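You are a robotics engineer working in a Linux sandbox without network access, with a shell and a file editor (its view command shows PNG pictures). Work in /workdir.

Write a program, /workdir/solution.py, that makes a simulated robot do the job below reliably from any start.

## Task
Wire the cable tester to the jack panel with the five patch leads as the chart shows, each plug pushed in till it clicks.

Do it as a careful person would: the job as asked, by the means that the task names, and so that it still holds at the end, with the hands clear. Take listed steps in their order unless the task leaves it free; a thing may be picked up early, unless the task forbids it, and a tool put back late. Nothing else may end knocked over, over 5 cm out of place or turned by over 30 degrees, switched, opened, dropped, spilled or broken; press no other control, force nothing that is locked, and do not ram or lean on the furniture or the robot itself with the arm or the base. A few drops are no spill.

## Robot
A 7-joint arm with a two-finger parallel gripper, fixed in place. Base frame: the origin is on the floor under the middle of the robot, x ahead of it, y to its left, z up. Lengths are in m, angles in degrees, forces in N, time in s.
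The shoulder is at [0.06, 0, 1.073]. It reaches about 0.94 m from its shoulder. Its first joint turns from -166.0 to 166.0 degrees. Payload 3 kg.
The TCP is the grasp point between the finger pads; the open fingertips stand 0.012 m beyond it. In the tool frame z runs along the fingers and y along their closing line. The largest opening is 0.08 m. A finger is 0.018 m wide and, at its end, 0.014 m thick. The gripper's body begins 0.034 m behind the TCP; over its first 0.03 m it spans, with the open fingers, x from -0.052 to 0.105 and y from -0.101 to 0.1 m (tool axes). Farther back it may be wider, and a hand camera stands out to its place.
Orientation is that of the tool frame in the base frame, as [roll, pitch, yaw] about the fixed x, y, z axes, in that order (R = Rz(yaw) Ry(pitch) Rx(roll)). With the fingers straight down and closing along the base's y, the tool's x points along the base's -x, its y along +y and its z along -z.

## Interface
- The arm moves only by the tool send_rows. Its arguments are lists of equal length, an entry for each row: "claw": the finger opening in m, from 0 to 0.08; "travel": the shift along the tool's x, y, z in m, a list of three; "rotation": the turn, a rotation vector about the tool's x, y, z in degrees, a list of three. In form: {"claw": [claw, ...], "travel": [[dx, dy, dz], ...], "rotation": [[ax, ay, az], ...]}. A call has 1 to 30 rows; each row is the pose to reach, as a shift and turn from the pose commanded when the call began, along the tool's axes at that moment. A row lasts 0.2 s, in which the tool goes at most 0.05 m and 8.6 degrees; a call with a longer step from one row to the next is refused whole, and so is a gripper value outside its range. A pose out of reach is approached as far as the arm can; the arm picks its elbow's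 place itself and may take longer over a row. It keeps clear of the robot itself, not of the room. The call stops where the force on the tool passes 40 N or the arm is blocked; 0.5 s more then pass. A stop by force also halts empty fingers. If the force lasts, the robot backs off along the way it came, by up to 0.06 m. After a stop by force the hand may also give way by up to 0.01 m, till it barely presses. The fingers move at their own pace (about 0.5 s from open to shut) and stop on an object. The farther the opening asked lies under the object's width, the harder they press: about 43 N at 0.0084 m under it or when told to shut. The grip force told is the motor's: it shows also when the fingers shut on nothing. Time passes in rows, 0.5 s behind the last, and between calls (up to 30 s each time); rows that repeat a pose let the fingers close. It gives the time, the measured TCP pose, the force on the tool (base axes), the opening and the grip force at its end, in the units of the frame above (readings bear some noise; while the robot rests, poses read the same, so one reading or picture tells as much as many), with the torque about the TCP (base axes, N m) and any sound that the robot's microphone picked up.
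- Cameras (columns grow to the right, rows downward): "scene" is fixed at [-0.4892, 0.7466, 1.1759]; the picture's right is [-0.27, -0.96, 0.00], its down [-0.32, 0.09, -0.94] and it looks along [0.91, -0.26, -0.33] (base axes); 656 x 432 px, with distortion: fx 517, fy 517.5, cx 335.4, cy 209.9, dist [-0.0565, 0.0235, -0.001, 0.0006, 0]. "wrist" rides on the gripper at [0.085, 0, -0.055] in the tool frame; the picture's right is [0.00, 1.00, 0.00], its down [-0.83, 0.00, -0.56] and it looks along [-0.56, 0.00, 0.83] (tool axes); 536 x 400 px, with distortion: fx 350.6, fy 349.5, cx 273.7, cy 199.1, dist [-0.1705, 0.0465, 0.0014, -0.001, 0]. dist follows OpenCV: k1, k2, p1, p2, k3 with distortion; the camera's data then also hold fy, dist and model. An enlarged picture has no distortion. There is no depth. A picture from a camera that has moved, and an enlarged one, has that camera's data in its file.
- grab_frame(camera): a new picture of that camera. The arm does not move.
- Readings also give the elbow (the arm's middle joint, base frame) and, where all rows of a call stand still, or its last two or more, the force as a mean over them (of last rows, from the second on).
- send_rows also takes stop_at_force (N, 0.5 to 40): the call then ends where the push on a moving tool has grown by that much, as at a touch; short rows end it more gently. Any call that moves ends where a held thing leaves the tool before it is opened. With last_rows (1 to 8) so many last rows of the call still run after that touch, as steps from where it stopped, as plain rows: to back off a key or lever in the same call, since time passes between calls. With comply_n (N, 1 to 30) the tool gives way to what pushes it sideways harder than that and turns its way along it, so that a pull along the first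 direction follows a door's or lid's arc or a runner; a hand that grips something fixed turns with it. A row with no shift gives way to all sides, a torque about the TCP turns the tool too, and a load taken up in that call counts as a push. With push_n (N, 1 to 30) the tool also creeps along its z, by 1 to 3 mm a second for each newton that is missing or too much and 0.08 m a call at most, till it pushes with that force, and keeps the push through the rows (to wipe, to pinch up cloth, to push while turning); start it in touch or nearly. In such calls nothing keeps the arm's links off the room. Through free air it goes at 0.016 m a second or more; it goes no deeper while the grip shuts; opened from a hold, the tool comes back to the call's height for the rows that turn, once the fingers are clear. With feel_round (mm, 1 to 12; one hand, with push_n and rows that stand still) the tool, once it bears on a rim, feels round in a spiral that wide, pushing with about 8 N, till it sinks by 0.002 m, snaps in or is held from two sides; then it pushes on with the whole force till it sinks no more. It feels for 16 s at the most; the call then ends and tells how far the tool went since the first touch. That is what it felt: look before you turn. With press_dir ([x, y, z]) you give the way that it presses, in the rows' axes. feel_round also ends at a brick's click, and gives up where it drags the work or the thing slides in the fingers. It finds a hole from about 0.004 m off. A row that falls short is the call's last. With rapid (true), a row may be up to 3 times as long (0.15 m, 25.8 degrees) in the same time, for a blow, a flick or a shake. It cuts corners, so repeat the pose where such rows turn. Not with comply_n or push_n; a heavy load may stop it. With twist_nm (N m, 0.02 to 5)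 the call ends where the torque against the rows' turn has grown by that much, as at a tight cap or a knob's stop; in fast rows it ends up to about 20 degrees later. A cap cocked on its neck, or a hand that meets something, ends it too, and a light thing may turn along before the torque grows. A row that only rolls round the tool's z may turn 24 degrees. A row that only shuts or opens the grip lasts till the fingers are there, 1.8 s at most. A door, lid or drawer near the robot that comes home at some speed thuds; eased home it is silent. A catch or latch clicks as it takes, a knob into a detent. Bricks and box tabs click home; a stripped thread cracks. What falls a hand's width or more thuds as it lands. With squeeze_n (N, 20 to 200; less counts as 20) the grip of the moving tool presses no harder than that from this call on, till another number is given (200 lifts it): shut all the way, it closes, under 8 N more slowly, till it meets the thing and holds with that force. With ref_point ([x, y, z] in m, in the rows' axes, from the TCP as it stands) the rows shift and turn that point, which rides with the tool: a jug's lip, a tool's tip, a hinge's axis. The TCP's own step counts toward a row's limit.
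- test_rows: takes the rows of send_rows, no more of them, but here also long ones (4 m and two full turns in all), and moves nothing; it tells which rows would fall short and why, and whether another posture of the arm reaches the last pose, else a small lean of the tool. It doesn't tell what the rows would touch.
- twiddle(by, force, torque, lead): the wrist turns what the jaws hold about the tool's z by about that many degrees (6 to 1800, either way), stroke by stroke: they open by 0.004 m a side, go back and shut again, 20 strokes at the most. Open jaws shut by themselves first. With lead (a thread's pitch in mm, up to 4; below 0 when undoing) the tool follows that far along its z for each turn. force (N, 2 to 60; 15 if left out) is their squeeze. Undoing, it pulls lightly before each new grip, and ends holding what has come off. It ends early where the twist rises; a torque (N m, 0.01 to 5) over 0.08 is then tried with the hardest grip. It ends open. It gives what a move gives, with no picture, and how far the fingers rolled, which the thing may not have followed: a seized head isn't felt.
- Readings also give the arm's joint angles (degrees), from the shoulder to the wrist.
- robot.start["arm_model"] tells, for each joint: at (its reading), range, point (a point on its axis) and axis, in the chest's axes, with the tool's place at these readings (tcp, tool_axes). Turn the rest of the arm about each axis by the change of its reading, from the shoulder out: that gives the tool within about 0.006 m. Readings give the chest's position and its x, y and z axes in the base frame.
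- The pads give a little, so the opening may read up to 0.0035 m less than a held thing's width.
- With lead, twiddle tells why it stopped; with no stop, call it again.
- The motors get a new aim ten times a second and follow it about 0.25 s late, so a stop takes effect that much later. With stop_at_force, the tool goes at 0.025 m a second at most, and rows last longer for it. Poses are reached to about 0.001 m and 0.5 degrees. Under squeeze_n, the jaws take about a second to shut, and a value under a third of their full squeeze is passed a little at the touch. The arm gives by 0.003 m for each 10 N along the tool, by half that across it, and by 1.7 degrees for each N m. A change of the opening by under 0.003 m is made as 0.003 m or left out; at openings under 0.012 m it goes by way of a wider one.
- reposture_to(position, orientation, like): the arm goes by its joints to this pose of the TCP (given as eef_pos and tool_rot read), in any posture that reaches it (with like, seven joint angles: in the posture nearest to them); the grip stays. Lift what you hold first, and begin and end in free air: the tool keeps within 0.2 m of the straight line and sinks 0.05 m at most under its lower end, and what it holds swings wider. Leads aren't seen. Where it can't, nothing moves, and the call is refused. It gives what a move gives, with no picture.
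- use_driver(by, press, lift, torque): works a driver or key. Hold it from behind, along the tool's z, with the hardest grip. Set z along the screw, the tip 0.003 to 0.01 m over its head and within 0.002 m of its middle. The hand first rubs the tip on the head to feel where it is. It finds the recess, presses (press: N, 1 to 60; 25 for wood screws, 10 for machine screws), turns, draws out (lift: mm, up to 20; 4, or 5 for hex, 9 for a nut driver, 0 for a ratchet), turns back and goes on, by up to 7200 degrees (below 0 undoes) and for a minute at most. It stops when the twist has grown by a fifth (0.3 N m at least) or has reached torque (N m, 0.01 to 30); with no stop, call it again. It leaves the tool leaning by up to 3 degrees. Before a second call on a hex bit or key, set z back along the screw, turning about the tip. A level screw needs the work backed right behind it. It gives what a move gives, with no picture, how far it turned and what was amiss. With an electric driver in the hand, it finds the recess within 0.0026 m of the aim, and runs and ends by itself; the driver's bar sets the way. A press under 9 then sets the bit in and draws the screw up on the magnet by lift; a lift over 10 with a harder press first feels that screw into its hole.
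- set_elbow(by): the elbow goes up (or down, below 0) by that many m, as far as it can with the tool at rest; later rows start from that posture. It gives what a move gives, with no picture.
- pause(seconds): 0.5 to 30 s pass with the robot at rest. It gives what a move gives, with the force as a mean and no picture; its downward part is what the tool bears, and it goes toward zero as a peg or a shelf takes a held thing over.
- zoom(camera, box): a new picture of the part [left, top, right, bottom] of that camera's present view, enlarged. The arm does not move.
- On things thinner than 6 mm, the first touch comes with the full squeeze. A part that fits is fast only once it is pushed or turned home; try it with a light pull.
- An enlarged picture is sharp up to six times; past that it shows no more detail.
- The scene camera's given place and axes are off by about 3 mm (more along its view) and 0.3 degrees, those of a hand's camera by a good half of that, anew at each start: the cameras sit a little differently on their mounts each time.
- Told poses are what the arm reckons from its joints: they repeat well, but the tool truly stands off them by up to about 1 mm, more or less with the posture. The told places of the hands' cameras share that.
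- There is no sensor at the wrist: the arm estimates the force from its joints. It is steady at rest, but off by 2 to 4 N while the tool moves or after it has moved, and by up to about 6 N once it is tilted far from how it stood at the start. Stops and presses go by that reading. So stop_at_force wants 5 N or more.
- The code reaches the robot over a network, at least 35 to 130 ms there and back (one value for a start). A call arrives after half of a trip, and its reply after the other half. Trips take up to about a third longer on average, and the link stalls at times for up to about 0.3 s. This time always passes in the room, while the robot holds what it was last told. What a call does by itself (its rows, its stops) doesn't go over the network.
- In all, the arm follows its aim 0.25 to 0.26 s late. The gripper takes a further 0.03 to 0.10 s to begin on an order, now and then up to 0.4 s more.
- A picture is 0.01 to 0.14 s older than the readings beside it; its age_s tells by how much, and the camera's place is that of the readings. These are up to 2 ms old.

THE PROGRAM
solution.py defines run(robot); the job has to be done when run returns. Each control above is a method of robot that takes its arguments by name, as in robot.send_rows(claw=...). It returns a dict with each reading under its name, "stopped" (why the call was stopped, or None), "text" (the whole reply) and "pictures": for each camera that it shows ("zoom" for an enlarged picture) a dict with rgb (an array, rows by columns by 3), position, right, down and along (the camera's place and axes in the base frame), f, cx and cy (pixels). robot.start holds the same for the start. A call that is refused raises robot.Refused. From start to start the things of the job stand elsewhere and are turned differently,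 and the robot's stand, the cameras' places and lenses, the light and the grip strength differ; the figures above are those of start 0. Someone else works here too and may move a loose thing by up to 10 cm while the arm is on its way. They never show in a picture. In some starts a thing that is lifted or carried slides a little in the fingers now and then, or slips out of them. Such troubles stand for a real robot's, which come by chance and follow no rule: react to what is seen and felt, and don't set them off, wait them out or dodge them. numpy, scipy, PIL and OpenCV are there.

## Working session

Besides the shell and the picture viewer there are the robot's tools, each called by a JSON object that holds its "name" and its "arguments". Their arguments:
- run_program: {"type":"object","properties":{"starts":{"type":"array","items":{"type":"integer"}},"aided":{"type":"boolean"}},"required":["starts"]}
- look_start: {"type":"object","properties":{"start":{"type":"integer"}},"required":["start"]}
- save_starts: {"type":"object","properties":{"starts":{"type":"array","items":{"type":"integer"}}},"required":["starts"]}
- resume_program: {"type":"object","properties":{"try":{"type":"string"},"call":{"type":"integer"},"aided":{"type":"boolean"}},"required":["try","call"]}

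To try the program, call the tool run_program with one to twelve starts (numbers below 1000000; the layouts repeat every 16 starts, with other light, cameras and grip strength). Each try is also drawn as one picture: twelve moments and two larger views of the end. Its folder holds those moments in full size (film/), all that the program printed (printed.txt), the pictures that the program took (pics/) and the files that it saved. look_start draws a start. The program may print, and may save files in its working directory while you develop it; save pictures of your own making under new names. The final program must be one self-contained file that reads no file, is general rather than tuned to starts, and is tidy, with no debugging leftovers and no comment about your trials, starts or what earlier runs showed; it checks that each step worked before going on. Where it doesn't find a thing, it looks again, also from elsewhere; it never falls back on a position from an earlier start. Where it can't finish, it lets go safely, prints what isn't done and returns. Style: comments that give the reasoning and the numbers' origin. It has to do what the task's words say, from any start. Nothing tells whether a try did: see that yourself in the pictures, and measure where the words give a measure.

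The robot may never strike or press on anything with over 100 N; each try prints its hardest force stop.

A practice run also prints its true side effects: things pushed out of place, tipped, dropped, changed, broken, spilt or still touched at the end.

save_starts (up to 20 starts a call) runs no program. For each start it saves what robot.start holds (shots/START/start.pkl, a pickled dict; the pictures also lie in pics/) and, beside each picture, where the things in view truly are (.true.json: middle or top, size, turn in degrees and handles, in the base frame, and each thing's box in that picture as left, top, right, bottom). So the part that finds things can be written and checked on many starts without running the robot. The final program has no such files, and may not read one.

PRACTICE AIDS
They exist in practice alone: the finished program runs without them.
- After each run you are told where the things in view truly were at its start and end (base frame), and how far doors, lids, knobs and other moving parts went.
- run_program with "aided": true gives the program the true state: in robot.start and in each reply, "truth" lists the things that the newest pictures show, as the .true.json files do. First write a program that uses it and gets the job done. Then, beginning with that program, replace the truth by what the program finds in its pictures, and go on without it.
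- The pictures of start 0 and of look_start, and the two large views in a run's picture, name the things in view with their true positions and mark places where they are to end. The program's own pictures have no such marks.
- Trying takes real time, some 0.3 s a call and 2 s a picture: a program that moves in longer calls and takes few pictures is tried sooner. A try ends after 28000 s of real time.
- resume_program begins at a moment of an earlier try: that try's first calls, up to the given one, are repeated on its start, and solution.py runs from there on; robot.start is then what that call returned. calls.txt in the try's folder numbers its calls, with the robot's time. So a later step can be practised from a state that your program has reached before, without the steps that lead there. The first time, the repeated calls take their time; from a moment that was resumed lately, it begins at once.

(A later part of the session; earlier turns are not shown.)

```bash
cd /workdir; for s in 12 28 44 60 76 92 108 124; do echo "== $s"; ls runs/076_start$s | tr '\n' ' '; echo; grep -v '^ ' runs/076_start$s/log.txt | cut -c1-170 | head -40; done | head -300
```

```text
== 12
001_L.pkl 002_L.pkl 003_L.pkl 004_L.pkl 005_L.pkl 006_L.pkl 007_L.pkl 008_L.pkl 009_L.pkl 010_L.pkl 011_L.pkl 012_L.pkl 013_L.pkl 014_L.pkl 015_L.pkl 016_L.pkl 017_L.pkl 018_L.pkl 019_L.pkl 020_L.pkl 021_L.pkl 022_L.pkl 023_L.pkl 024_L.pkl 025_L.pkl 026_L.pkl 027_L.pkl 028_L.pkl 029_L.pkl 030_L.pkl 031_L.pkl 032_L.pkl 033_L.pkl 034_L.pkl calls.txt film film.png joints.txt log.txt pics printed.txt solution.py 
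[18s #6 c15] EXP (30,) 0.28
[27s #9 c22] survey 3 seated  | r[-150,196]h167 r[-139,251]h167 y[-68,38]h178 y[-65,93]h-178 b[-105,-386]h-174 b[-99,-441]h-174 w[-109,-174]h-109 w[-56,-192]h-109 g[-93,-
[44s #10 c25]  close white sc 0.91 moved [-1.  -0.3] err [-1.9 -0.7  0.5] 0 size [0.014, 0.013, 0.051] tilt 90 [0.74, 0.753]
[44s #10 c25]  take white 0 25 skew 30  twist -53
[57s #10 c34]   w 0.0136 F 39.8 dz -0.4 [-104,-38,132,155,-17,-12,88]
[57s #10 c34]  lay K 1.0 0.14 [  0. 300.] 195
[72s #10 c38] REFUSED reposture_to it found no way there; nothing moved
[74s #10 c40] REFUSED reposture_to it found no way there; nothing moved
[84s #10 c44]  set down [7, 302, -27]
[109s #13 c57] survey 3 seated  | r[-149,196]h167 r[-139,251]h167 y[-68,37]h178 y[-66,93]h176 b[-105,-386]h-174 b[-99,-442]h-174 w[122,194]h-120 w[0,300]h-165 g[-92,-528]
[125s #14 c60]  close yellow sc 0.9 moved [ 0.5 -0.5] err [ 1.6  0.1 -0.5] 1 size [0.014, 0.013, 0.051] tilt 90 [0.74, 0.753]
[125s #14 c60]  take yellow 180 0 skew 0  twist -5
[134s #14 c66]   w 0.0136 F 39.6 dz -0.1 [33,23,10,148,-24,9,23]
[135s #14 c67]  set down [-135, 40, -26]
[152s #17 c79] survey 3 seated  | r[-149,196]h167 r[-139,251]h167 y[-64,91]h-178 y[-135,39]h176 b[-105,-386]h-174 b[-99,-442]h-174 w[122,195]h-120 w[0,300]h-165 g[-94,-52
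[172s #18 c83]  close yellow sc 0.8 moved [ 1.6 -0.4] err [ 1.7 -0.4 -2.5] 4 size [0.014, 0.013, 0.051] tilt 101 [0.738, 0.761]
[172s #18 c83] PRINT the yellow plug cannot be gripped where it lies
[190s #21 c94] survey 3 seated  | r[-150,196]h167 r[-139,251]h167 y[-66,93]h176 y[-134,40]h172 b[-105,-386]h-174 b[-99,-442]h-174 w[122,194]h-120 w[0,301]h-165 g[-93,-528
[206s #22 c98]  close yellow sc 0.9 moved [-1.7  1.5] err [-1.1  1.  -2.5] 2 size [0.014, 0.013, 0.051] tilt 99 [0.738, 0.759]
[206s #22 c98] PRINT the yellow plug cannot be gripped where it lies
[216s #25 c106] survey 3 seated  | r[-150,196]h169 r[-139,251]h167 y[-65,91]h-178 y[-134,38]h174 b[-105,-386]h-174 b[-99,-442]h-174 w[121,194]h-120 w[0,300]h-165 g[-93,-5
[232s #26 c109]  close yellow sc 0.89 moved [-0.6 -1.6] err [-0.8 -0.5 -2.5] -2 size [0.014, 0.013, 0.051] tilt 99 [0.738, 0.759]
[232s #26 c109]  take yellow 180 -25 skew 0  twist -12
[242s #26 c116]   w 0.0136 F 40.3 dz 0.2 [-11,42,52,144,-128,31,108]
[244s #26 c117]  set down [-144, 95, -27]
[250s #26 c121]   short [ 0. -0. 96.] 0 [-42,25,84,164,-121,25,111]
[250s #26 c122]   short [-0. -0. 96.] 0 [-42,25,84,164,-121,25,111]
[252s #26 c123]   short [-0. -1. 56.] 0 [-42,-33,86,155,-106,-33,119]
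[253s #26 c124]   short [-93.  97. 168.] 34 [-41,-33,86,155,-106,-33,118]
[266s #29 c131] survey 3 seated  | r[-150,196]h167 r[-139,251]h167 y[-144,94]h-180 y[-127,40]h-180 b[-105,-386]h-174 b[-99,-441]h-174 w[122,194]h-120 w[0,300]h-165 g[-93,
[285s #30 c135]  close yellow sc 0.83 moved [ 3.2 -1.1] err [ 2.8 -0.6 -2.5] 0 size [0.014, 0.013, 0.051] tilt 100 [0.738, 0.76]
[285s #30 c135]  take yellow 0 0 skew 0  twist 178
[293s #30 c141]   w 0.0136 F 40.3 dz 0.5 [46,18,1,160,-8,2,-172]
[294s #30 c142]  set down [-146, 41, -26]
[315s #33 c154] survey 3 seated  | r[-150,196]h167 r[-140,251]h167 y[-145,108]h165 y[-148,55]h-157 b[-105,-386]h-174 b[-99,-442]h-174 w[121,194]h-120 w[0,300]h-165 g[-93,
[333s #34 c158]  close yellow sc 0.92 moved [ 0.9 -1.4] err [ 0.7 -0.2 -2.5] 90 size [0.014, 0.013, 0.051] tilt 83 [0.738, 0.759]
[333s #34 c158]  take yellow 0 25 skew 0  twist 150
[343s #34 c166]   w 0.0121 F 40.1 dz -0.3 [47,22,9,145,13,36,-166]
[346s #34 c168]  take yellow 0 25 skew 0  twist 150 roll 20.0
[350s #34 c173] STOPPED send_rows ['stop_at_force'] stopped in row 10: the force on the tool changed by as much as was asked; the commanded pose now lies on the row's lin
== 28
001_L.pkl 002_L.pkl 003_L.pkl 004_L.pkl 005_L.pkl 006_L.pkl 007_L.pkl 008_L.pkl 009_L.pkl 010_L.pkl 011_L.pkl 012_L.pkl 013_L.pkl 014_L.pkl 015_L.pkl 016_L.pkl 017_L.pkl 018_L.pkl 019_L.pkl 020_L.pkl 021_L.pkl 022_L.pkl 023_L.pkl 024_L.pkl 025_L.pkl 026_L.pkl calls.txt film film.png joints.txt log.txt pics printed.txt solution.py z01_hang.png z02_laid.png z03_hang.png z04_hang.png z05_laid.png 
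[16s #6 c15] EXP (-15, -30) 0.28
[28s #9 c23] survey 3 seated  | r[-149,196]h169 r[-138,252]h167 y[-65,94]h176 y[-67,37]h178 b[-108,-386]h-174 b[-102,-441]h-174 w[-57,-190]h-107 w[-110,-172]h-109 g[-96,-
[45s #10 c26]  close white sc 0.92 moved [0.3 0.7] err [-1.5 -0.6  0.5] 0 size [0.014, 0.013, 0.051] tilt 90 [0.74, 0.753]
[45s #10 c26]  take white 0 25 skew 30  twist -53
[56s #10 c33]   w 0.0137 F 39.2 dz -0.4 [-104,-38,130,154,-26,-11,96]
[56s #10 c33]  lay K 1.0 0.14 [  0. 300.] 195
[71s #10 c37] REFUSED reposture_to it found no way there; nothing moved
[73s #10 c39] REFUSED reposture_to it found no way there; nothing moved
[82s #10 c43]  set down [7, 302, -27]
[106s #13 c56] survey 3 seated  | r[-148,196]h169 r[-137,251]h167 y[-67,38]h178 y[-63,92]h-178 b[-108,-386]h-174 b[-103,-442]h-174 w[109,190]h-124 w[-1,300]h-165 g[-98,-5
[122s #14 c59]  close yellow sc 0.9 moved [1.1 0. ] err [ 2.3  0.4 -0.5] 1 size [0.014, 0.013, 0.051] tilt 90 [0.74, 0.753]
[122s #14 c59]  take yellow 180 0 skew 0  twist -5
[131s #14 c65]   w 0.0137 F 38.7 dz -0.4 [34,23,9,148,-25,10,24]
[132s #14 c66]  set down [-135, 40, -26]
[148s #17 c78] survey 3 seated  | r[-149,197]h167 r[-138,251]h167 y[-134,40]h174 y[-64,91]h-176 b[-107,-386]h-174 b[-102,-441]h-174 w[109,190]h-124 w[-1,300]h-165 g[-96,-
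[167s #18 c82]  close yellow sc 0.91 moved [1.1 0.1] err [ 1.5 -0.2 -2.5] -2 size [0.014, 0.013, 0.051] tilt 101 [0.738, 0.761]
[167s #18 c82]  take yellow 0 25 skew -30  twist 143
[178s #18 c90]   w 0.0137 F 39.1 dz -0.3 [40,21,5,147,20,35,-166]
[178s #18 c90]  lay tester -1 0.28
[198s #19 c99]   in hand [-1.5  0.3  0.8] tilt 93 yaw 0 w 0.0137
[198s #19 c100] STOPPED send_rows ['push_n', 'feel_round', 'press_dir'] stopped in row 3: it sank and bears again, or is held from two sides; the commanded pose is now th
[203s #19 c100]   push 30 4 True [26.  -0.1  0.2] [43,25,17,149,38,-19,-26] 
[208s #19 c103]   short [-184.   18.  103.] 30 [164,28,-100,152,61,24,-36]
[220s #22 c110] survey 3 seated yT  | r[-148,197]h167 r[-138,251]h167 y[-60,-164]h163 b[-108,-386]h-174 b[-102,-441]h-174 w[109,190]h-124 w[-1,299]h-165 g[-96,-528]h165 g
[220s #22 c110]  UNPLUG yellow tester
[242s #22 c116] HEARD ['heard: pop']
[244s #22 c116]  lay panel -1 0.28
[255s #22 c119] REFUSED reposture_to it found no way there; nothing moved
[272s #23 c127]   in hand [1.7 0.6 1. ] tilt 89 yaw 0 w 0.0137
[277s #23 c128]   push 30 4 True [23.  -0.2  1.5] [3,28,26,132,88,-4,-110] 
[289s #26 c137] survey 3 seated yP  | r[-148,197]h167 r[-138,252]h167 y[-52,-405]h176 b[-107,-386]h-174 b[-102,-442]h-174 w[109,190]h-124 w[-1,300]h-163 g[-96,-528]h165 g
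== 44
001_L.pkl 002_L.pkl 003_L.pkl 004_L.pkl 005_L.pkl 006_L.pkl 007_L.pkl 008_L.pkl 009_L.pkl 010_L.pkl 011_L.pkl 012_L.pkl 013_L.pkl 014_L.pkl 015_L.pkl 016_L.pkl 017_L.pkl 018_L.pkl 019_L.pkl 020_L.pkl 021_L.pkl 022_L.pkl 023_L.pkl 024_L.pkl 025_L.pkl 026_L.pkl 027_L.pkl calls.txt film film.png joints.txt log.txt pics printed.txt solution.py z01_hang.png z02_laid.png z03_hang.png z04_hang.png z05_laid.png 
[19s #6 c16] EXP (-15, -30) 0.34
[28s #9 c23] survey 3 seated  | r[-148,197]h169 r[-136,252]h167 y[-66,38]h178 y[-62,93]h-178 b[-102,-441]h-174 b[-107,-386]h-174 w[-111,-172]h-109 w[-58,-189]h-109 g[-97,
[45s #10 c26]  close white sc 0.91 moved [-1.   1.3] err [-2.  -0.4  0.5] 0 size [0.014, 0.013, 0.051] tilt 90 [0.74, 0.753]
[45s #10 c26]  take white 0 25 skew 30  twist -53
[57s #10 c34]   w 0.0138 F 27.0 dz 0.7 [-104,-38,132,155,-18,-11,89]
[57s #10 c34]  lay K 1.0 0.14 [  0. 300.] 195
[72s #10 c38] REFUSED reposture_to it found no way there; nothing moved
[74s #10 c40] REFUSED reposture_to it found no way there; nothing moved
[84s #10 c44]  set down [7, 302, -27]
[109s #13 c57] survey 3 seated  | r[-148,197]h169 r[-137,252]h167 y[-66,38]h178 y[-63,93]h-178 b[-108,-386]h-174 b[-102,-441]h-174 w[121,196]h-122 w[-1,301]h-165 g[-97,-5
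[125s #14 c60]  close yellow sc 0.92 moved [0.5 0.5] err [ 0.4  1.3 -0.5] 1 size [0.014, 0.013, 0.051] tilt 90 [0.74, 0.753]
[125s #14 c60]  take yellow 180 0 skew 0  twist -5
[134s #14 c66]   w 0.0138 F 27.2 dz 0.3 [32,24,11,148,-26,10,24]
[136s #14 c67]  set down [-143, 40, -26]
[152s #17 c79] survey 3 seated  | r[-138,251]h167 r[-149,196]h169 y[-144,43]h174 y[-63,91]h-176 b[-108,-386]h-174 b[-103,-441]h-173 w[119,195]h-120 w[-3,299]h-165 g[-97,-
[171s #18 c83]  close yellow sc 0.91 moved [2.  1.3] err [ 1.  -1.2 -2.5] -2 size [0.014, 0.013, 0.051] tilt 101 [0.738, 0.761]
[171s #18 c83]  take yellow 0 25 skew -15  twist 157
[180s #18 c89]   w 0.0138 F 27.4 dz 0.2 [42,21,4,147,12,36,-171]
[180s #18 c89]  lay tester -1 0.34
[202s #19 c98]   in hand [-0.8  1.5  3. ] tilt 99 yaw 0 w 0.0138
[202s #19 c99] STOPPED send_rows ['push_n', 'feel_round', 'press_dir'] stopped in row 3: it sank and bears again, or is held from two sides; the commanded pose is now the
[210s #19 c99]   push 30 4 False [19.2  0.6 -2.9] [42,25,18,150,36,-20,-25] it sank and bears again, or is held from two sides; 
[212s #20 c102]   in hand [-1.3  0.8  1.9] tilt 92 yaw 0 w 0.0138
[221s #20 c103]   push 30 6 True [24.   0.6 -0.5] [48,24,13,148,41,-16,-28] 
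[226s #20 c106]   short [-182.   16.  102.] 30 [164,28,-101,152,58,26,-34]
[238s #23 c113] survey 3 seated yT  | r[-148,197]h167 r[-137,252]h167 y[-80,-224]h-101 b[-107,-385]h-174 b[-102,-441]h-173 w[121,196]h-122 w[-1,300]h-165 g[-97,-527]h165 
[238s #23 c113]  UNPLUG yellow tester
[259s #23 c119] HEARD ['heard: pop']
[262s #23 c119]  lay panel -1 0.28
[284s #24 c128]   in hand [0.7 0.9 1. ] tilt 90 yaw 0 w 0.0138
[290s #24 c129]   push 30 4 True [24.6  0.6  1.5] [8,27,21,132,90,-2,-110] 
[302s #27 c138] survey 3 seated yP  | r[-148,197]h169 r[-137,252]h169 y[-77,-417]h-30 b[-108,-386]h-174 b[-103,-441]h-174 w[121,196]h-120 w[-1,300]h-163 g[-96,-528]h165 g
== 60
001_L.pkl 002_L.pkl 003_L.pkl 004_L.pkl 005_L.pkl 006_L.pkl 007_L.pkl 008_L.pkl 009_L.pkl 010_L.pkl 011_L.pkl 012_L.pkl 013_L.pkl 014_L.pkl 015_L.pkl 016_L.pkl 017_L.pkl 018_L.pkl 019_L.pkl 020_L.pkl 021_L.pkl 022_L.pkl 023_L.pkl 024_L.pkl 025_L.pkl 026_L.pkl 027_L.pkl 028_L.pkl calls.txt film film.png joints.txt log.txt pics printed.txt solution.py z01_hang.png z02_laid.png z03_hang.png z04_hang.png z05_laid.png 
[17s #6 c15] EXP (-15, -30) 0.34
[27s #9 c22] survey 3 seated  | r[-150,196]h167 r[-140,251]h167 y[-69,38]h178 y[-66,94]h178 b[-105,-388]h-174 b[-98,-443]h-174 w[-109,-174]h-109 w[-56,-191]h-109 g[-92,-5
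[43s #10 c25]  close white sc 0.91 moved [-0.3 -0.7] err [-1.5 -1.   0.5] 0 size [0.014, 0.013, 0.051] tilt 90 [0.74, 0.753]
[43s #10 c25]  take white 0 25 skew 30  twist -53
[55s #10 c32]   w 0.0136 F 41.0 dz 0.1 [-105,-37,135,155,-9,-12,81]
[55s #10 c32]  lay K 1.0 0.14 [  0. 300.] 195
[70s #10 c36] REFUSED reposture_to it found no way there; nothing moved
[72s #10 c38] REFUSED reposture_to it found no way there; nothing moved
[81s #10 c42]  set down [7, 302, -27]
[107s #13 c55] survey 3 seated  | r[-151,197]h167 r[-140,251]h167 y[-69,38]h178 y[-65,92]h176 b[-104,-388]h-174 b[-98,-443]h-174 w[119,190]h-122 w[-1,299]h-165 g[-92,-530
[124s #14 c59]  close yellow sc 0.9 moved [-1.1  1. ] err [ 0.9  0.5 -0.5] 1 size [0.014, 0.013, 0.051] tilt 90 [0.74, 0.753]
[124s #14 c59]  take yellow 180 0 skew 0  twist -5
[132s #14 c65]   w 0.0136 F 40.8 dz -0.2 [45,23,2,149,-4,9,8]
[134s #14 c66]  set down [-144, 39, -26]
[148s #17 c76] survey 3 seated  | r[-150,197]h167 r[-140,252]h167 y[-66,92]h-178 y[-143,40]h172 b[-104,-388]h-174 b[-99,-443]h-174 w[120,191]h-122 w[0,300]h-165 g[-93,-53
[167s #18 c80]  close yellow sc 0.89 moved [ 3.3 -0.6] err [ 2.6 -1.  -3.5] -4 size [0.014, 0.013, 0.051] tilt 101 [0.738, 0.761]
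[167s #18 c80]  take yellow 0 25 skew -15  twist 155
[177s #18 c86]   w 0.0136 F 41.1 dz -0.1 [64,22,-16,146,26,39,-180]
[177s #18 c86]  lay tester -1 0.34
[197s #19 c93]   in hand [-0.2 -0.8  3.6] tilt 99 yaw -1 w 0.0136
[197s #19 c94] STOPPED send_rows ['push_n', 'feel_round', 'press_dir'] stopped in row 3: it sank and bears again, or is held from two sides; the commanded pose is now the
[206s #19 c94]   push 30 4 False [16.7  0.2 -4. ] [28,30,34,148,50,-26,-41] it sank and bears again, or is held from two sides; 
[208s #20 c97]   in hand [-0.5 -0.2  2.6] tilt 93 yaw -1 w 0.0136
[208s #20 c98] STOPPED send_rows ['push_n', 'feel_round', 'press_dir'] stopped in row 3: the force on the tool passed its limit at 40 N (the readings are from after the s
[217s #20 c98]   push 30 6 False [15.3  0.2 -0.8] [49,24,16,144,68,-12,-52] the force on the tool passed its limit at 40 N (the 
[218s #21 c101]   in hand [-0.1 -0.1  2.7] tilt 90 yaw -1 w 0.0136
[224s #21 c102]   push 30 6 True [22.8  1.5 -0.9] [34,28,30,145,58,-22,-46] 
[230s #21 c105]   short [-183.   20.  103.] 31 [164,27,-100,152,60,24,-35]
[241s #24 c112] survey 3 seated yT  | r[-151,196]h167 r[-140,251]h167 y[-81,-226]h-99 b[-104,-388]h-174 b[-98,-443]h-174 w[120,191]h-122 w[-1,299]h-165 g[-92,-530]h165 g[
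[241s #24 c112]  UNPLUG yellow tester
[263s #24 c118] HEARD ['heard: pop']
[265s #24 c118]  lay panel -1 0.28
[276s #24 c121] REFUSED reposture_to it found no way there; nothing moved
[294s #25 c130]   in hand [ 0.7 -0.4  2. ] tilt 91 yaw 0 w 0.0136
[299s #25 c131]   push 30 4 True [22.8  0.5  0.8] [-14,37,44,126,104,-16,-133] 
[302s #25 c134]   short [  68. -199.   98.] -43 [-23,22,45,113,163,-33,-188]
[316s #28 c141] survey 3 seated yP  | r[-140,251]h167 r[-150,196]h167 y[-103,-495]h-64 b[-104,-388]h-174 b[-99,-443]h-172 w[120,191]h-122 w[0,299]h-165 g[-107,-584]h165 g
== 76
001_L.pkl 002_L.pkl 003_L.pkl 004_L.pkl 005_L.pkl 006_L.pkl 007_L.pkl 008_L.pkl 009_L.pkl 010_L.pkl 011_L.pkl 012_L.pkl 013_L.pkl 014_L.pkl 015_L.pkl 016_L.pkl 017_L.pkl 018_L.pkl 019_L.pkl 020_L.pkl 021_L.pkl 022_L.pkl 023_L.pkl 024_L.pkl 025_L.pkl 026_L.pkl 027_L.pkl 028_L.pkl 029_L.pkl 030_L.pkl 031_L.pkl 032_L.pkl 033_L.pkl 034_L.pkl 035_L.pkl 036_L.pkl 037_L.pkl 038_L.pkl 039_L.pkl 040_L.pkl calls.txt film film.png joints.txt log.txt pics printed.txt solution.py 
[18s #8 c17] EXP (30,) 0.28
[29s #14 c27] survey 3 seated  | r[-145,197]h167 r[-134,253]h167 y[-61,93]h180 y[-67,38]h178 b[-111,-387]h-174 b[-105,-442]h-174 w[-56,-192]h-107 w[-109,-174]h-107 g[-100
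[46s #15 c30]  close white sc 0.9 moved [-2.1 -2.3] err [-1.6 -0.8  0.5] 0 size [0.014, 0.013, 0.051] tilt 90 [0.74, 0.753]
[46s #15 c30]  take white 0 25 skew 30  twist -53
[59s #15 c38]   w 0.0137 F 32.7 dz -0.5 [-104,-38,132,154,-18,-11,88]
[59s #15 c38]  lay K 1.0 0.14 [  0. 300.] 195
[74s #15 c42] REFUSED reposture_to it found no way there; nothing moved
[76s #15 c44] REFUSED reposture_to it found no way there; nothing moved
[86s #15 c48]  set down [7, 302, -27]
[112s #18 c61] survey 3 seated  | r[-145,197]h167 r[-134,252]h167 y[-64,37]h178 y[-65,93]h176 b[-111,-387]h-174 b[-106,-442]h-174 w[125,197]h-120 w[1,300]h-163 g[-100,-52
[128s #19 c64]  close yellow sc 0.93 moved [ 2.7 -0.4] err [ 1.   0.8 -0.5] 1 size [0.014, 0.013, 0.051] tilt 90 [0.74, 0.753]
[128s #19 c64]  take yellow 180 0 skew 0  twist -5
[138s #19 c71]   w 0.0137 F 32.2 dz -0.5 [32,24,10,148,-26,9,24]
[140s #19 c72]  set down [-143, 41, -28]
[158s #22 c84] survey 3 seated  | r[-134,252]h167 r[-145,197]h167 y[-144,39]h174 y[-61,91]h-176 b[-110,-387]h-172 b[-105,-442]h-174 w[124,195]h-120 w[1,301]h-163 g[-100,-
[178s #23 c88]  close yellow sc 0.92 moved [ 2.2 -0.8] err [ 2.1  0.2 -3.5] 2 size [0.014, 0.013, 0.051] tilt 101 [0.738, 0.761]
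[178s #23 c88] PRINT the yellow plug cannot be gripped where it lies
[198s #26 c99] survey 3 seated  | r[-145,197]h169 r[-134,252]h167 y[-64,92]h176 y[-144,39]h174 b[-105,-442]h-174 b[-110,-386]h-174 w[125,196]h-120 w[0,301]h-163 g[-101,-5
[214s #27 c103]  close yellow sc 0.9 moved [-2.1 -0.1] err [-0.9  1.2 -2.5] 2 size [0.014, 0.013, 0.051] tilt 99 [0.738, 0.759]
[214s #27 c103]  take yellow 180 0 skew 0  twist -8
[225s #27 c111]   w 0.0137 F 31.8 dz -0.2 [52,24,2,147,-5,9,12]
[227s #27 c112]  set down [-139, 90, -28]
[241s #30 c122] survey 3 seated  | r[-145,197]h167 r[-134,252]h167 y[-138,88]h-174 y[-132,38]h-178 b[-111,-387]h-174 b[-105,-442]h-174 w[125,197]h-120 w[1,301]h-163 g[-10
[262s #31 c126]  close yellow sc 0.9 moved [ 2.  -2.2] err [ 2.9 -1.  -2.5] 0 size [0.014, 0.013, 0.051] tilt 98 [0.738, 0.759]
[262s #31 c126]  take yellow 0 0 skew 0  twist 180
[271s #31 c132]   w 0.0137 F 32.1 dz -0.3 [54,19,-2,160,13,1,-190]
[272s #31 c133]  set down [-150, 39, -28]
[294s #34 c146] survey 3 seated  | r[-134,252]h167 r[-144,197]h167 y[-141,102]h165 y[-151,45]h-159 b[-110,-386]h-174 b[-104,-442]h-174 w[125,196]h-120 w[1,300]h-163 g[-10
[313s #35 c150]  close yellow sc 0.92 moved [ 4.9 -2. ] err [ 2.7 -0.2 -2.5] 91 size [0.014, 0.013, 0.051] tilt 83 [0.738, 0.759]
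[313s #35 c150]  take yellow 0 25 skew 0  twist 153
[322s #35 c156]   w 0.0124 F 32.1 dz -0.3 [47,22,8,146,12,36,-168]
[325s #35 c158]  take yellow 0 25 skew 0  twist 152 roll 20.0
[334s #35 c165]   w 0.0121 F 32.6 dz 0.2 [50,24,10,139,-10,49,-138]
[337s #35 c167]  take yellow 0 25 skew 0  twist 154 roll -20.0
[340s #35 c171] STOPPED send_rows ['stop_at_force'] stopped in row 9: the force on the tool changed by as much as was asked; the commanded pose now lies on the row's line
[347s #35 c174]   w 0.0122 F 32.6 dz 0.4 [44,21,6,147,39,39,-203]
[350s #35 c176] PRINT the yellow plug lay on its side
[368s #38 c186] survey 3 seated  | r[-134,252]h167 r[-146,197]h169 y[-144,106]h165 y[-146,52]h-159 b[-111,-386]h-174 b[-105,-442]h-174 w[125,197]h-118 w[1,301]h-163 g[-10
[383s #39 c189]  close blue sc 0.93 moved [-0.7 -1.5] err [ 1.2 -0.5  0.5] 0 size [0.014, 0.013, 0.051] tilt 90 [0.74, 0.753]
[383s #39 c189]  take blue 0 25 skew 15  twist -110
== 92
001_L.pkl 002_L.pkl 003_L.pkl 004_L.pkl 005_L.pkl 006_L.pkl 007_L.pkl 008_L.pkl 009_L.pkl 010_L.pkl 011_L.pkl 012_L.pkl 013_L.pkl 014_L.pkl 015_L.pkl 016_L.pkl 017_L.pkl 018_L.pkl 019_L.pkl 020_L.pkl 021_L.pkl 022_L.pkl 023_L.pkl 024_L.pkl 025_L.pkl 026_L.pkl 027_L.pkl 028_L.pkl 029_L.pkl 030_L.pkl 031_L.pkl 032_L.pkl 033_L.pkl 034_L.pkl 035_L.pkl calls.txt film film.png joints.txt log.txt pics printed.txt solution.py z01_hang.png 
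[19s #6 c16] EXP (-15, -30) 0.28
[28s #9 c23] survey 3 seated  | r[-148,197]h167 r[-137,252]h167 y[-68,37]h178 y[-63,93]h180 b[-109,-387]h-174 b[-104,-443]h-172 w[-111,-174]h-107 w[-59,-192]h-109 g[-99,-
[45s #10 c26]  close white sc 0.91 moved [-2.  -0.6] err [-1.6 -1.1  0.5] 0 size [0.014, 0.013, 0.051] tilt 90 [0.74, 0.753]
[45s #10 c26]  take white 0 25 skew 30  twist -53
[56s #10 c33]   w 0.0133 F 42.9 dz -0.5 [-105,-37,135,155,-9,-12,82]
[56s #10 c33]  lay K 1.0 0.14 [  0. 300.] 195
[72s #10 c37] REFUSED reposture_to it found no way there; nothing moved
[73s #10 c39] REFUSED reposture_to it found no way there; nothing moved
[83s #10 c43]  set down [7, 302, -27]
[108s #13 c56] survey 3 seated  | r[-148,197]h169 r[-137,251]h167 y[-66,92]h176 y[-67,37]h178 b[-109,-387]h-174 b[-104,-442]h-174 w[121,193]h-122 w[-1,299]h-165 g[-99,-52
[122s #14 c59]  close yellow sc 0.93 moved [ 0.5 -0.5] err [ 1.2  1.1 -0.5] 0 size [0.014, 0.013, 0.051] tilt 91 [0.74, 0.753]
[122s #14 c59]  take yellow 180 0 skew 0  twist -5
[131s #14 c65]   w 0.0137 F 42.8 dz -0.1 [32,24,10,148,-24,10,23]
[132s #14 c66]  set down [-134, 40, -26]
[149s #17 c78] survey 3 seated  | r[-148,197]h167 r[-136,252]h167 y[-136,37]h176 y[-63,91]h-178 b[-109,-387]h-174 b[-104,-442]h-174 w[121,193]h-122 w[-1,299]h-163 g[-99,-
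[167s #18 c82]  close yellow sc 0.93 moved [ 1.8 -2.5] err [ 2.1 -0.7 -2.5] -5 size [0.014, 0.013, 0.051] tilt 101 [0.738, 0.761]
[167s #18 c82]  take yellow 0 25 skew -30  twist 141
[177s #18 c89]   w 0.0137 F 42.9 dz 0.4 [40,20,4,148,23,34,-167]
[177s #18 c89]  lay tester -1 0.28
[196s #18 c95] STOPPED send_rows [] stopped in row 3: the held thing left the tool; the commanded pose is now the measured one [0.9, 0.8, 2.5] [0.3346, 0.352, 0.7928]
[197s #18 c95] PRINT the yellow plug slipped out of the fingers
[202s #18 c97]   short [-0. -0.  6.] 0 [163,26,-96,156,78,15,-48]
[204s #18 c99]   short [-184.   42.  118.] 33 [164,27,-97,156,78,16,-48]
[216s #21 c106] survey 3 seated  | r[-148,197]h167 r[-137,251]h167 y[-60,-168]h161 y[-41,-46]h64 b[-109,-387]h-174 b[-104,-442]h-174 w[121,193]h-122 w[-1,299]h-165 g[-99,
[229s #22 c109]  close yellow sc 0.82 moved [ 0.7 -3.7] err [ -4.9   2.2 -19.5] 104 size [0.014, 0.013, 0.051] tilt 23 [0.739, 0.793]
[229s #22 c109]  take yellow 180 -25 skew 0  twist 16
[240s #22 c117]   w 0.013 F 43.1 dz 0.2 [35,29,-7,132,133,8,-139]
[242s #22 c118]  set down [-138, -154, -26]
[256s #24 c128] HEARD ['heard: thud']
[258s #25 c129] survey 3 seated  | r[-137,252]h167 r[-148,197]h167 y[-163,13]h-109 y[-112,-391]h-131 b[-108,-415]h-163 b[-104,-442]h-174 w[121,193]h-122 w[-1,299]h-163 g[
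[258s #25 c129]  HAUL yellow
[273s #26 c132]  take yellow 0 0 skew 30 cord twist 29
[279s #26 c137] STOPPED send_rows ['stop_at_force'] stopped in row 9: the force on the tool changed by as much as was asked; the commanded pose now lies on the row's line
[282s #26 c137] PRINT the fingers did not get down beside the yellow plug
[292s #29 c145] survey 3 seated  | r[-137,252]h167 r[-150,197]h167 y[-153,28]h-43 y[-169,90]h-77 b[-108,-415]h-163 b[-105,-442]h-174 w[121,192]h-122 w[-1,299]h-165 g[-99,
[306s #30 c148]  close yellow sc 0.82 moved [ 0.7 -0. ] err [ 3.  -1.7 -4.5] -177 size [0.014, 0.013, 0.051] tilt 82 [0.738, 0.763]
[306s #30 c148]  take yellow 0 25 skew 0  twist -44
[310s #30 c152] PRINT the yellow plug is out of reach
[326s #33 c162] survey 3 seated  | r[-136,252]h167 r[-150,197]h167 y[-153,27]h-43 y[-169,90]h-77 b[-108,-415]h-163 b[-104,-443]h-174 w[120,193]h-122 w[-1,299]h-165 g[-98,
[340s #34 c165]  close grey sc 0.87 moved [-0.9 -3. ] err [-1.5 -0.6  0.5] 0 size [0.014, 0.013, 0.051] tilt 90 [0.74, 0.753]
== 108
001_L.pkl 002_L.pkl 003_L.pkl 004_L.pkl 005_L.pkl 006_L.pkl 007_L.pkl 008_L.pkl 009_L.pkl 010_L.pkl 011_L.pkl 012_L.pkl 013_L.pkl 014_L.pkl 015_L.pkl 016_L.pkl 017_L.pkl 018_L.pkl 019_L.pkl 020_L.pkl 021_L.pkl 022_L.pkl 023_L.pkl 024_L.pkl 025_L.pkl 026_L.pkl calls.txt film film.png joints.txt log.txt pics printed.txt solution.py z01_hang.png z02_laid.png z03_hang.png z04_hang.png z05_laid.png 
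[17s #6 c16] EXP (-30,) 0.34
[26s #9 c23] survey 3 seated  | r[-149,197]h167 r[-138,251]h167 y[-67,37]h178 y[-63,92]h-178 b[-106,-387]h-174 b[-101,-443]h-174 w[-109,-174]h-109 w[-56,-192]h-109 g[-96,
[43s #10 c26]  close white sc 0.91 moved [-1.  -0.3] err [-1.6 -0.4  0.5] 0 size [0.014, 0.013, 0.051] tilt 90 [0.74, 0.753]
[43s #10 c26]  take white 0 25 skew 30  twist -53
[55s #10 c33]   w 0.0137 F 42.2 dz -0.4 [-104,-38,132,155,-18,-11,89]
[55s #10 c33]  lay K 1.0 0.14 [  0. 300.] 195
[70s #10 c37] REFUSED reposture_to it found no way there; nothing moved
[71s #10 c39] REFUSED reposture_to it found no way there; nothing moved
[81s #10 c43]  set down [7, 302, -27]
[105s #13 c56] survey 3 seated  | r[-149,196]h167 r[-138,251]h167 y[-67,37]h178 y[-63,92]h-178 b[-106,-387]h-174 b[-101,-443]h-174 w[111,191]h-124 w[0,300]h-165 g[-96,-53
[122s #14 c60]  close yellow sc 0.9 moved [1.1 0. ] err [ 1.5  0.4 -0.5] 0 size [0.014, 0.013, 0.051] tilt 90 [0.74, 0.753]
[122s #14 c60]  take yellow 180 0 skew 0  twist -5
[130s #14 c67]   w 0.0137 F 41.5 dz 0.0 [46,23,1,149,-4,8,8]
[132s #14 c68]  set down [-134, 40, -26]
[145s #17 c78] survey 3 seated  | r[-149,196]h169 r[-137,251]h167 y[-66,92]h176 y[-135,39]h174 b[-107,-387]h-174 b[-101,-443]h-174 w[111,191]h-124 w[1,301]h-165 g[-95,-53
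[161s #18 c82]  close yellow sc 0.88 moved [ 1.6 -0.4] err [ 2.1 -0.8 -2.5] -2 size [0.014, 0.013, 0.051] tilt 101 [0.738, 0.761]
[161s #18 c82]  take yellow 0 25 skew -30  twist 143
[170s #18 c89]   w 0.0137 F 42.0 dz 0.2 [65,22,-17,146,34,39,-176]
[170s #18 c89]  lay tester -1 0.34
[193s #19 c99]   in hand [-2.6 -0.3  1.3] tilt 93 yaw 0 w 0.0137
[193s #19 c100] STOPPED send_rows ['push_n', 'feel_round', 'press_dir'] stopped in row 3: it sank and bears again, or is held from two sides; the commanded pose is now th
[199s #19 c100]   push 30 4 True [27.4 -0.8  0.1] [75,27,-12,132,125,-1,-105] 
[204s #19 c103]   short [-155.   11.   87.] 26 [20,11,43,124,163,-33,-157]
[215s #22 c110] survey 3 seated yT  | r[-148,196]h169 r[-137,251]h167 y[-75,-207]h-171 b[-106,-387]h-174 b[-101,-443]h-174 w[111,191]h-124 w[0,300]h-165 g[-95,-530]h165 g
[215s #22 c110]  UNPLUG yellow tester
[237s #22 c116] HEARD ['heard: pop']
[239s #22 c116]  lay panel -1 0.28
[264s #23 c126]   in hand [1.2 0.  0.1] tilt 90 yaw 0 w 0.0137
[269s #23 c127]   push 30 4 True [23.4  0.5 -0.3] [3,28,26,133,86,-3,-108] 
[281s #26 c136] survey 3 seated yP  | r[-148,196]h167 r[-138,251]h169 y[-64,-422]h171 b[-107,-387]h-174 b[-101,-443]h-174 w[111,192]h-124 w[0,301]h-165 g[-95,-530]h165 g[
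== 124
001_L.pkl 002_L.pkl 003_L.pkl 004_L.pkl 005_L.pkl 006_L.pkl 007_L.pkl 008_L.pkl 009_L.pkl 010_L.pkl 011_L.pkl 012_L.pkl 013_L.pkl 014_L.pkl 015_L.pkl 016_L.pkl 017_L.pkl 018_L.pkl 019_L.pkl 020_L.pkl 021_L.pkl 022_L.pkl 023_L.pkl 024_L.pkl 025_L.pkl 026_L.pkl 027_L.pkl 028_L.pkl 029_L.pkl 030_L.pkl 031_L.pkl 032_L.pkl 033_L.pkl 034_L.pkl 035_L.pkl 036_L.pkl 037_L.pkl 038_L.pkl calls.txt film film.png joints.txt log.txt pics printed.txt solution.py 
[15s #6 c15] EXP (30,) 0.34
[26s #9 c23] survey 3 seated  | r[-146,198]h168 r[-135,253]h166 y[-61,94]h-179 y[-66,39]h179 b[-111,-387]h-175 b[-106,-443]h-173 w[-110,-173]h-108 w[-57,-191]h-110 g[-100
[44s #10 c26]  close white sc 0.91 moved [ 1.  -1.4] err [-0.6  0.3  0.5] 0 size [0.014, 0.013, 0.051] tilt 90 [0.74, 0.753]
[44s #10 c26]  take white 0 25 skew 30  twist -53
[56s #10 c34]   w 0.0134 F 42.4 dz -0.3 [-104,-38,132,154,-18,-11,89]
[56s #10 c34]  lay K 1.0 0.14 [  0. 300.] 195
[71s #10 c38] REFUSED reposture_to it found no way there; nothing moved
[72s #10 c40] REFUSED reposture_to it found no way there; nothing moved
[82s #10 c44]  set down [7, 302, -27]
[106s #13 c57] survey 3 seated  | r[-147,198]h168 r[-135,253]h166 y[-65,39]h177 y[-61,94]h-179 b[-111,-387]h-175 b[-107,-443]h-175 w[119,194]h-123 w[-2,301]h-164 g[-101,-
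[121s #14 c60]  close yellow sc 0.91 moved [1.5 1.6] err [-0.4  0.4 -0.5] 1 size [0.014, 0.013, 0.051] tilt 90 [0.74, 0.753]
[121s #14 c60]  take yellow 180 0 skew 0  twist -5
[130s #14 c67]   w 0.0134 F 42.8 dz 0.3 [46,23,1,149,-3,9,7]
[132s #14 c68]  set down [-143, 41, -26]
[147s #17 c79] survey 3 seated  | r[-146,198]h168 r[-134,253]h166 y[-144,40]h171 y[-62,93]h-177 b[-111,-387]h-175 b[-106,-443]h-175 w[120,194]h-123 w[-1,301]h-164 g[-101,
[166s #18 c83]  close yellow sc 0.92 moved [1.5 0.7] err [ 0.8  0.4 -3.5] 2 size [0.014, 0.013, 0.051] tilt 101 [0.738, 0.761]
[166s #18 c83] PRINT the yellow plug cannot be gripped where it lies
[183s #21 c94] survey 3 seated  | r[-146,198]h168 r[-134,253]h166 y[-61,93]h-177 y[-144,40]h173 b[-111,-387]h-175 b[-105,-443]h-175 w[120,194]h-123 w[-2,301]h-164 g[-100,
[183s #21 c94]  HAUL yellow
[199s #22 c97]  take yellow 180 0 skew 0 cord twist -6
[208s #22 c104]   w 0.0056 F 43.0 dz 0.2 [36,21,5,156,-30,3,29]
[216s #22 c106]  set down [-115, 139, -30]
[232s #25 c118] survey 3 seated  | r[-147,198]h168 r[-135,253]h168 y[-70,105]h179 y[-142,148]h160 b[-111,-387]h-175 b[-106,-443]h-173 w[119,194]h-123 w[-2,301]h-166 g[-10
[252s #26 c122]  close yellow sc 0.92 moved [3.7 0.7] err [ 1.9  0.6 -3.5] 51 size [0.014, 0.013, 0.051] tilt 81 [0.738, 0.762]
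[252s #26 c122]  take yellow 0 25 skew 0  twist 141
[260s #26 c128]   w 0.0122 F 43.4 dz -0.2 [49,22,12,145,16,35,-161]
[263s #26 c130]  take yellow 0 25 skew 0  twist 140 roll 20.0
[266s #26 c134] STOPPED send_rows ['stop_at_force'] stopped in row 9: the force on the tool changed by as much as was asked; the commanded pose now lies on the row's line
[272s #26 c137]   w 0.0122 F 42.0 dz 0.2 [52,26,12,136,-5,50,-132]
[275s #26 c139]  take yellow 0 25 skew 0  twist 141 roll -20.0
[284s #26 c146]   w 0.0122 F 43.1 dz -0.1 [45,21,12,148,47,35,-199]
[287s #26 c148] PRINT the yellow plug lay on its side
[305s #29 c158] survey 3 seated  | r[-146,198]h168 r[-134,253]h166 y[-144,151]h160 y[-70,105]h-179 b[-110,-387]h-175 b[-106,-443]h-175 w[119,194]h-123 w[-2,301]h-164 g[-1
[325s #30 c163]  close red sc 0.93 moved [1.  0.2] err [ 0.3 -0.1  0.5] 0 size [0.014, 0.013, 0.051] tilt 90 [0.74, 0.753]
```

```bash
cd /workdir; python - <<'E'
import cv2,numpy as np
rows=[]
for s in (28,108,44,60):
    r=[]
    for n in ('z01_hang','z02_laid','z04_hang','z05_laid'):
        im=cv2.imread(f'runs/076_start{s}/{n}.png');im=cv2.resize(im,(420,277),interpolation=cv2.INTER_AREA)
        cv2.putText(im,f'{s} {n}',(5,18),0,0.55,(0,0,255),2);r.append(im)
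    rows.append(np.hstack(r))
cv2.imwrite('pics/t.png',np.vstack(rows))
E
cat dev/tablay.py; python dev/tablay.py '07[1-5]' | cut -c1-220
```

```text
import glob,re,sys
for d in sorted(glob.glob('/workdir/runs/'+sys.argv[1]+'_start*')):
    n=int(d.split('start')[1])
    if n%16!=12: continue
    try: L=open(d+'/log.txt').read().split('\n')
    except: continue
    out=[];lay=None;col=None
    for i,l in enumerate(L):
        if ' take ' in l: col=l.split(' take ')[1].split()[0]
        if 'UNPLUG' in l: col=l.split('UNPLUG ')[1].split()[0]
        if ' lay ' in l and 'PRINT' not in l and col=='yellow': lay=l.split(' lay ')[1].split()
        if 'survey' in l and lay:
            pos=re.findall(r'y\[(-?\d+),(-?\d+)\]h(-?\d+)',l)
            if float(lay[1])<0 or len(sys.argv)>2: out.append(f"{lay[0][0].upper()}{'+' if float(lay[1])>0 else ''}{lay[2][2:]}:"+(f"{pos[0][2]}" if pos else '?'))
            lay=None
    print(d[-12:],' '.join(out))
071_start140 T34:-109 P28:-105
071_start156 T34:-64 P28:-118
071_start172 T34:-176 P28:-17 P31:-88
071_start188 K14:127 P28:-111
071_start204 T34:-17 P28:-99
071_start220 K14:163 K14:154 P28:-24 K14:135 P31:-23 P25:-47 T28:-39 P22:-41 T25:-58 P34:0 T31:-51
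073_start236 T34:-60
073_start252 T31:-4
073_start268 T34:180 P28:161
073_start284 T34:-124
073_start300 T34:-103
073_start316 T34:-120 P28:-124
074_start332 P28:-107 T28:-127 P31:-128
074_start348 
074_start364 T28:-93 P28:-128
074_start380 T28:? P28:-107
074_start396 
074_start412 T28:-54
075_start428 T28:161
075_start444 T28:-155 P28:-160 T31:177 P31:-177 T25:-16
075_start460 T28:165 P28:90 T31:174
075_start476 T28:161 P28:165 T31:171 P28:-159 T25:159 P31:-180 T22:146 P25:156 T28:-139
075_start492 T28:162 P28:155 T31:121 P31:151 T25:93 P28:145 T22:59 P28:145 T28:93 P25:142 T34:110 P25:142 T25:117 P25:136 T31:108 P28:142 T22:89 P31:-170
075_start508 T28:159
075_start524 T28:161 P28:-152
075_start540 T28:163 P28:161 T31:126 P31:171 T25:148 P28:171 T22:146 P31:178 T34:-137
```

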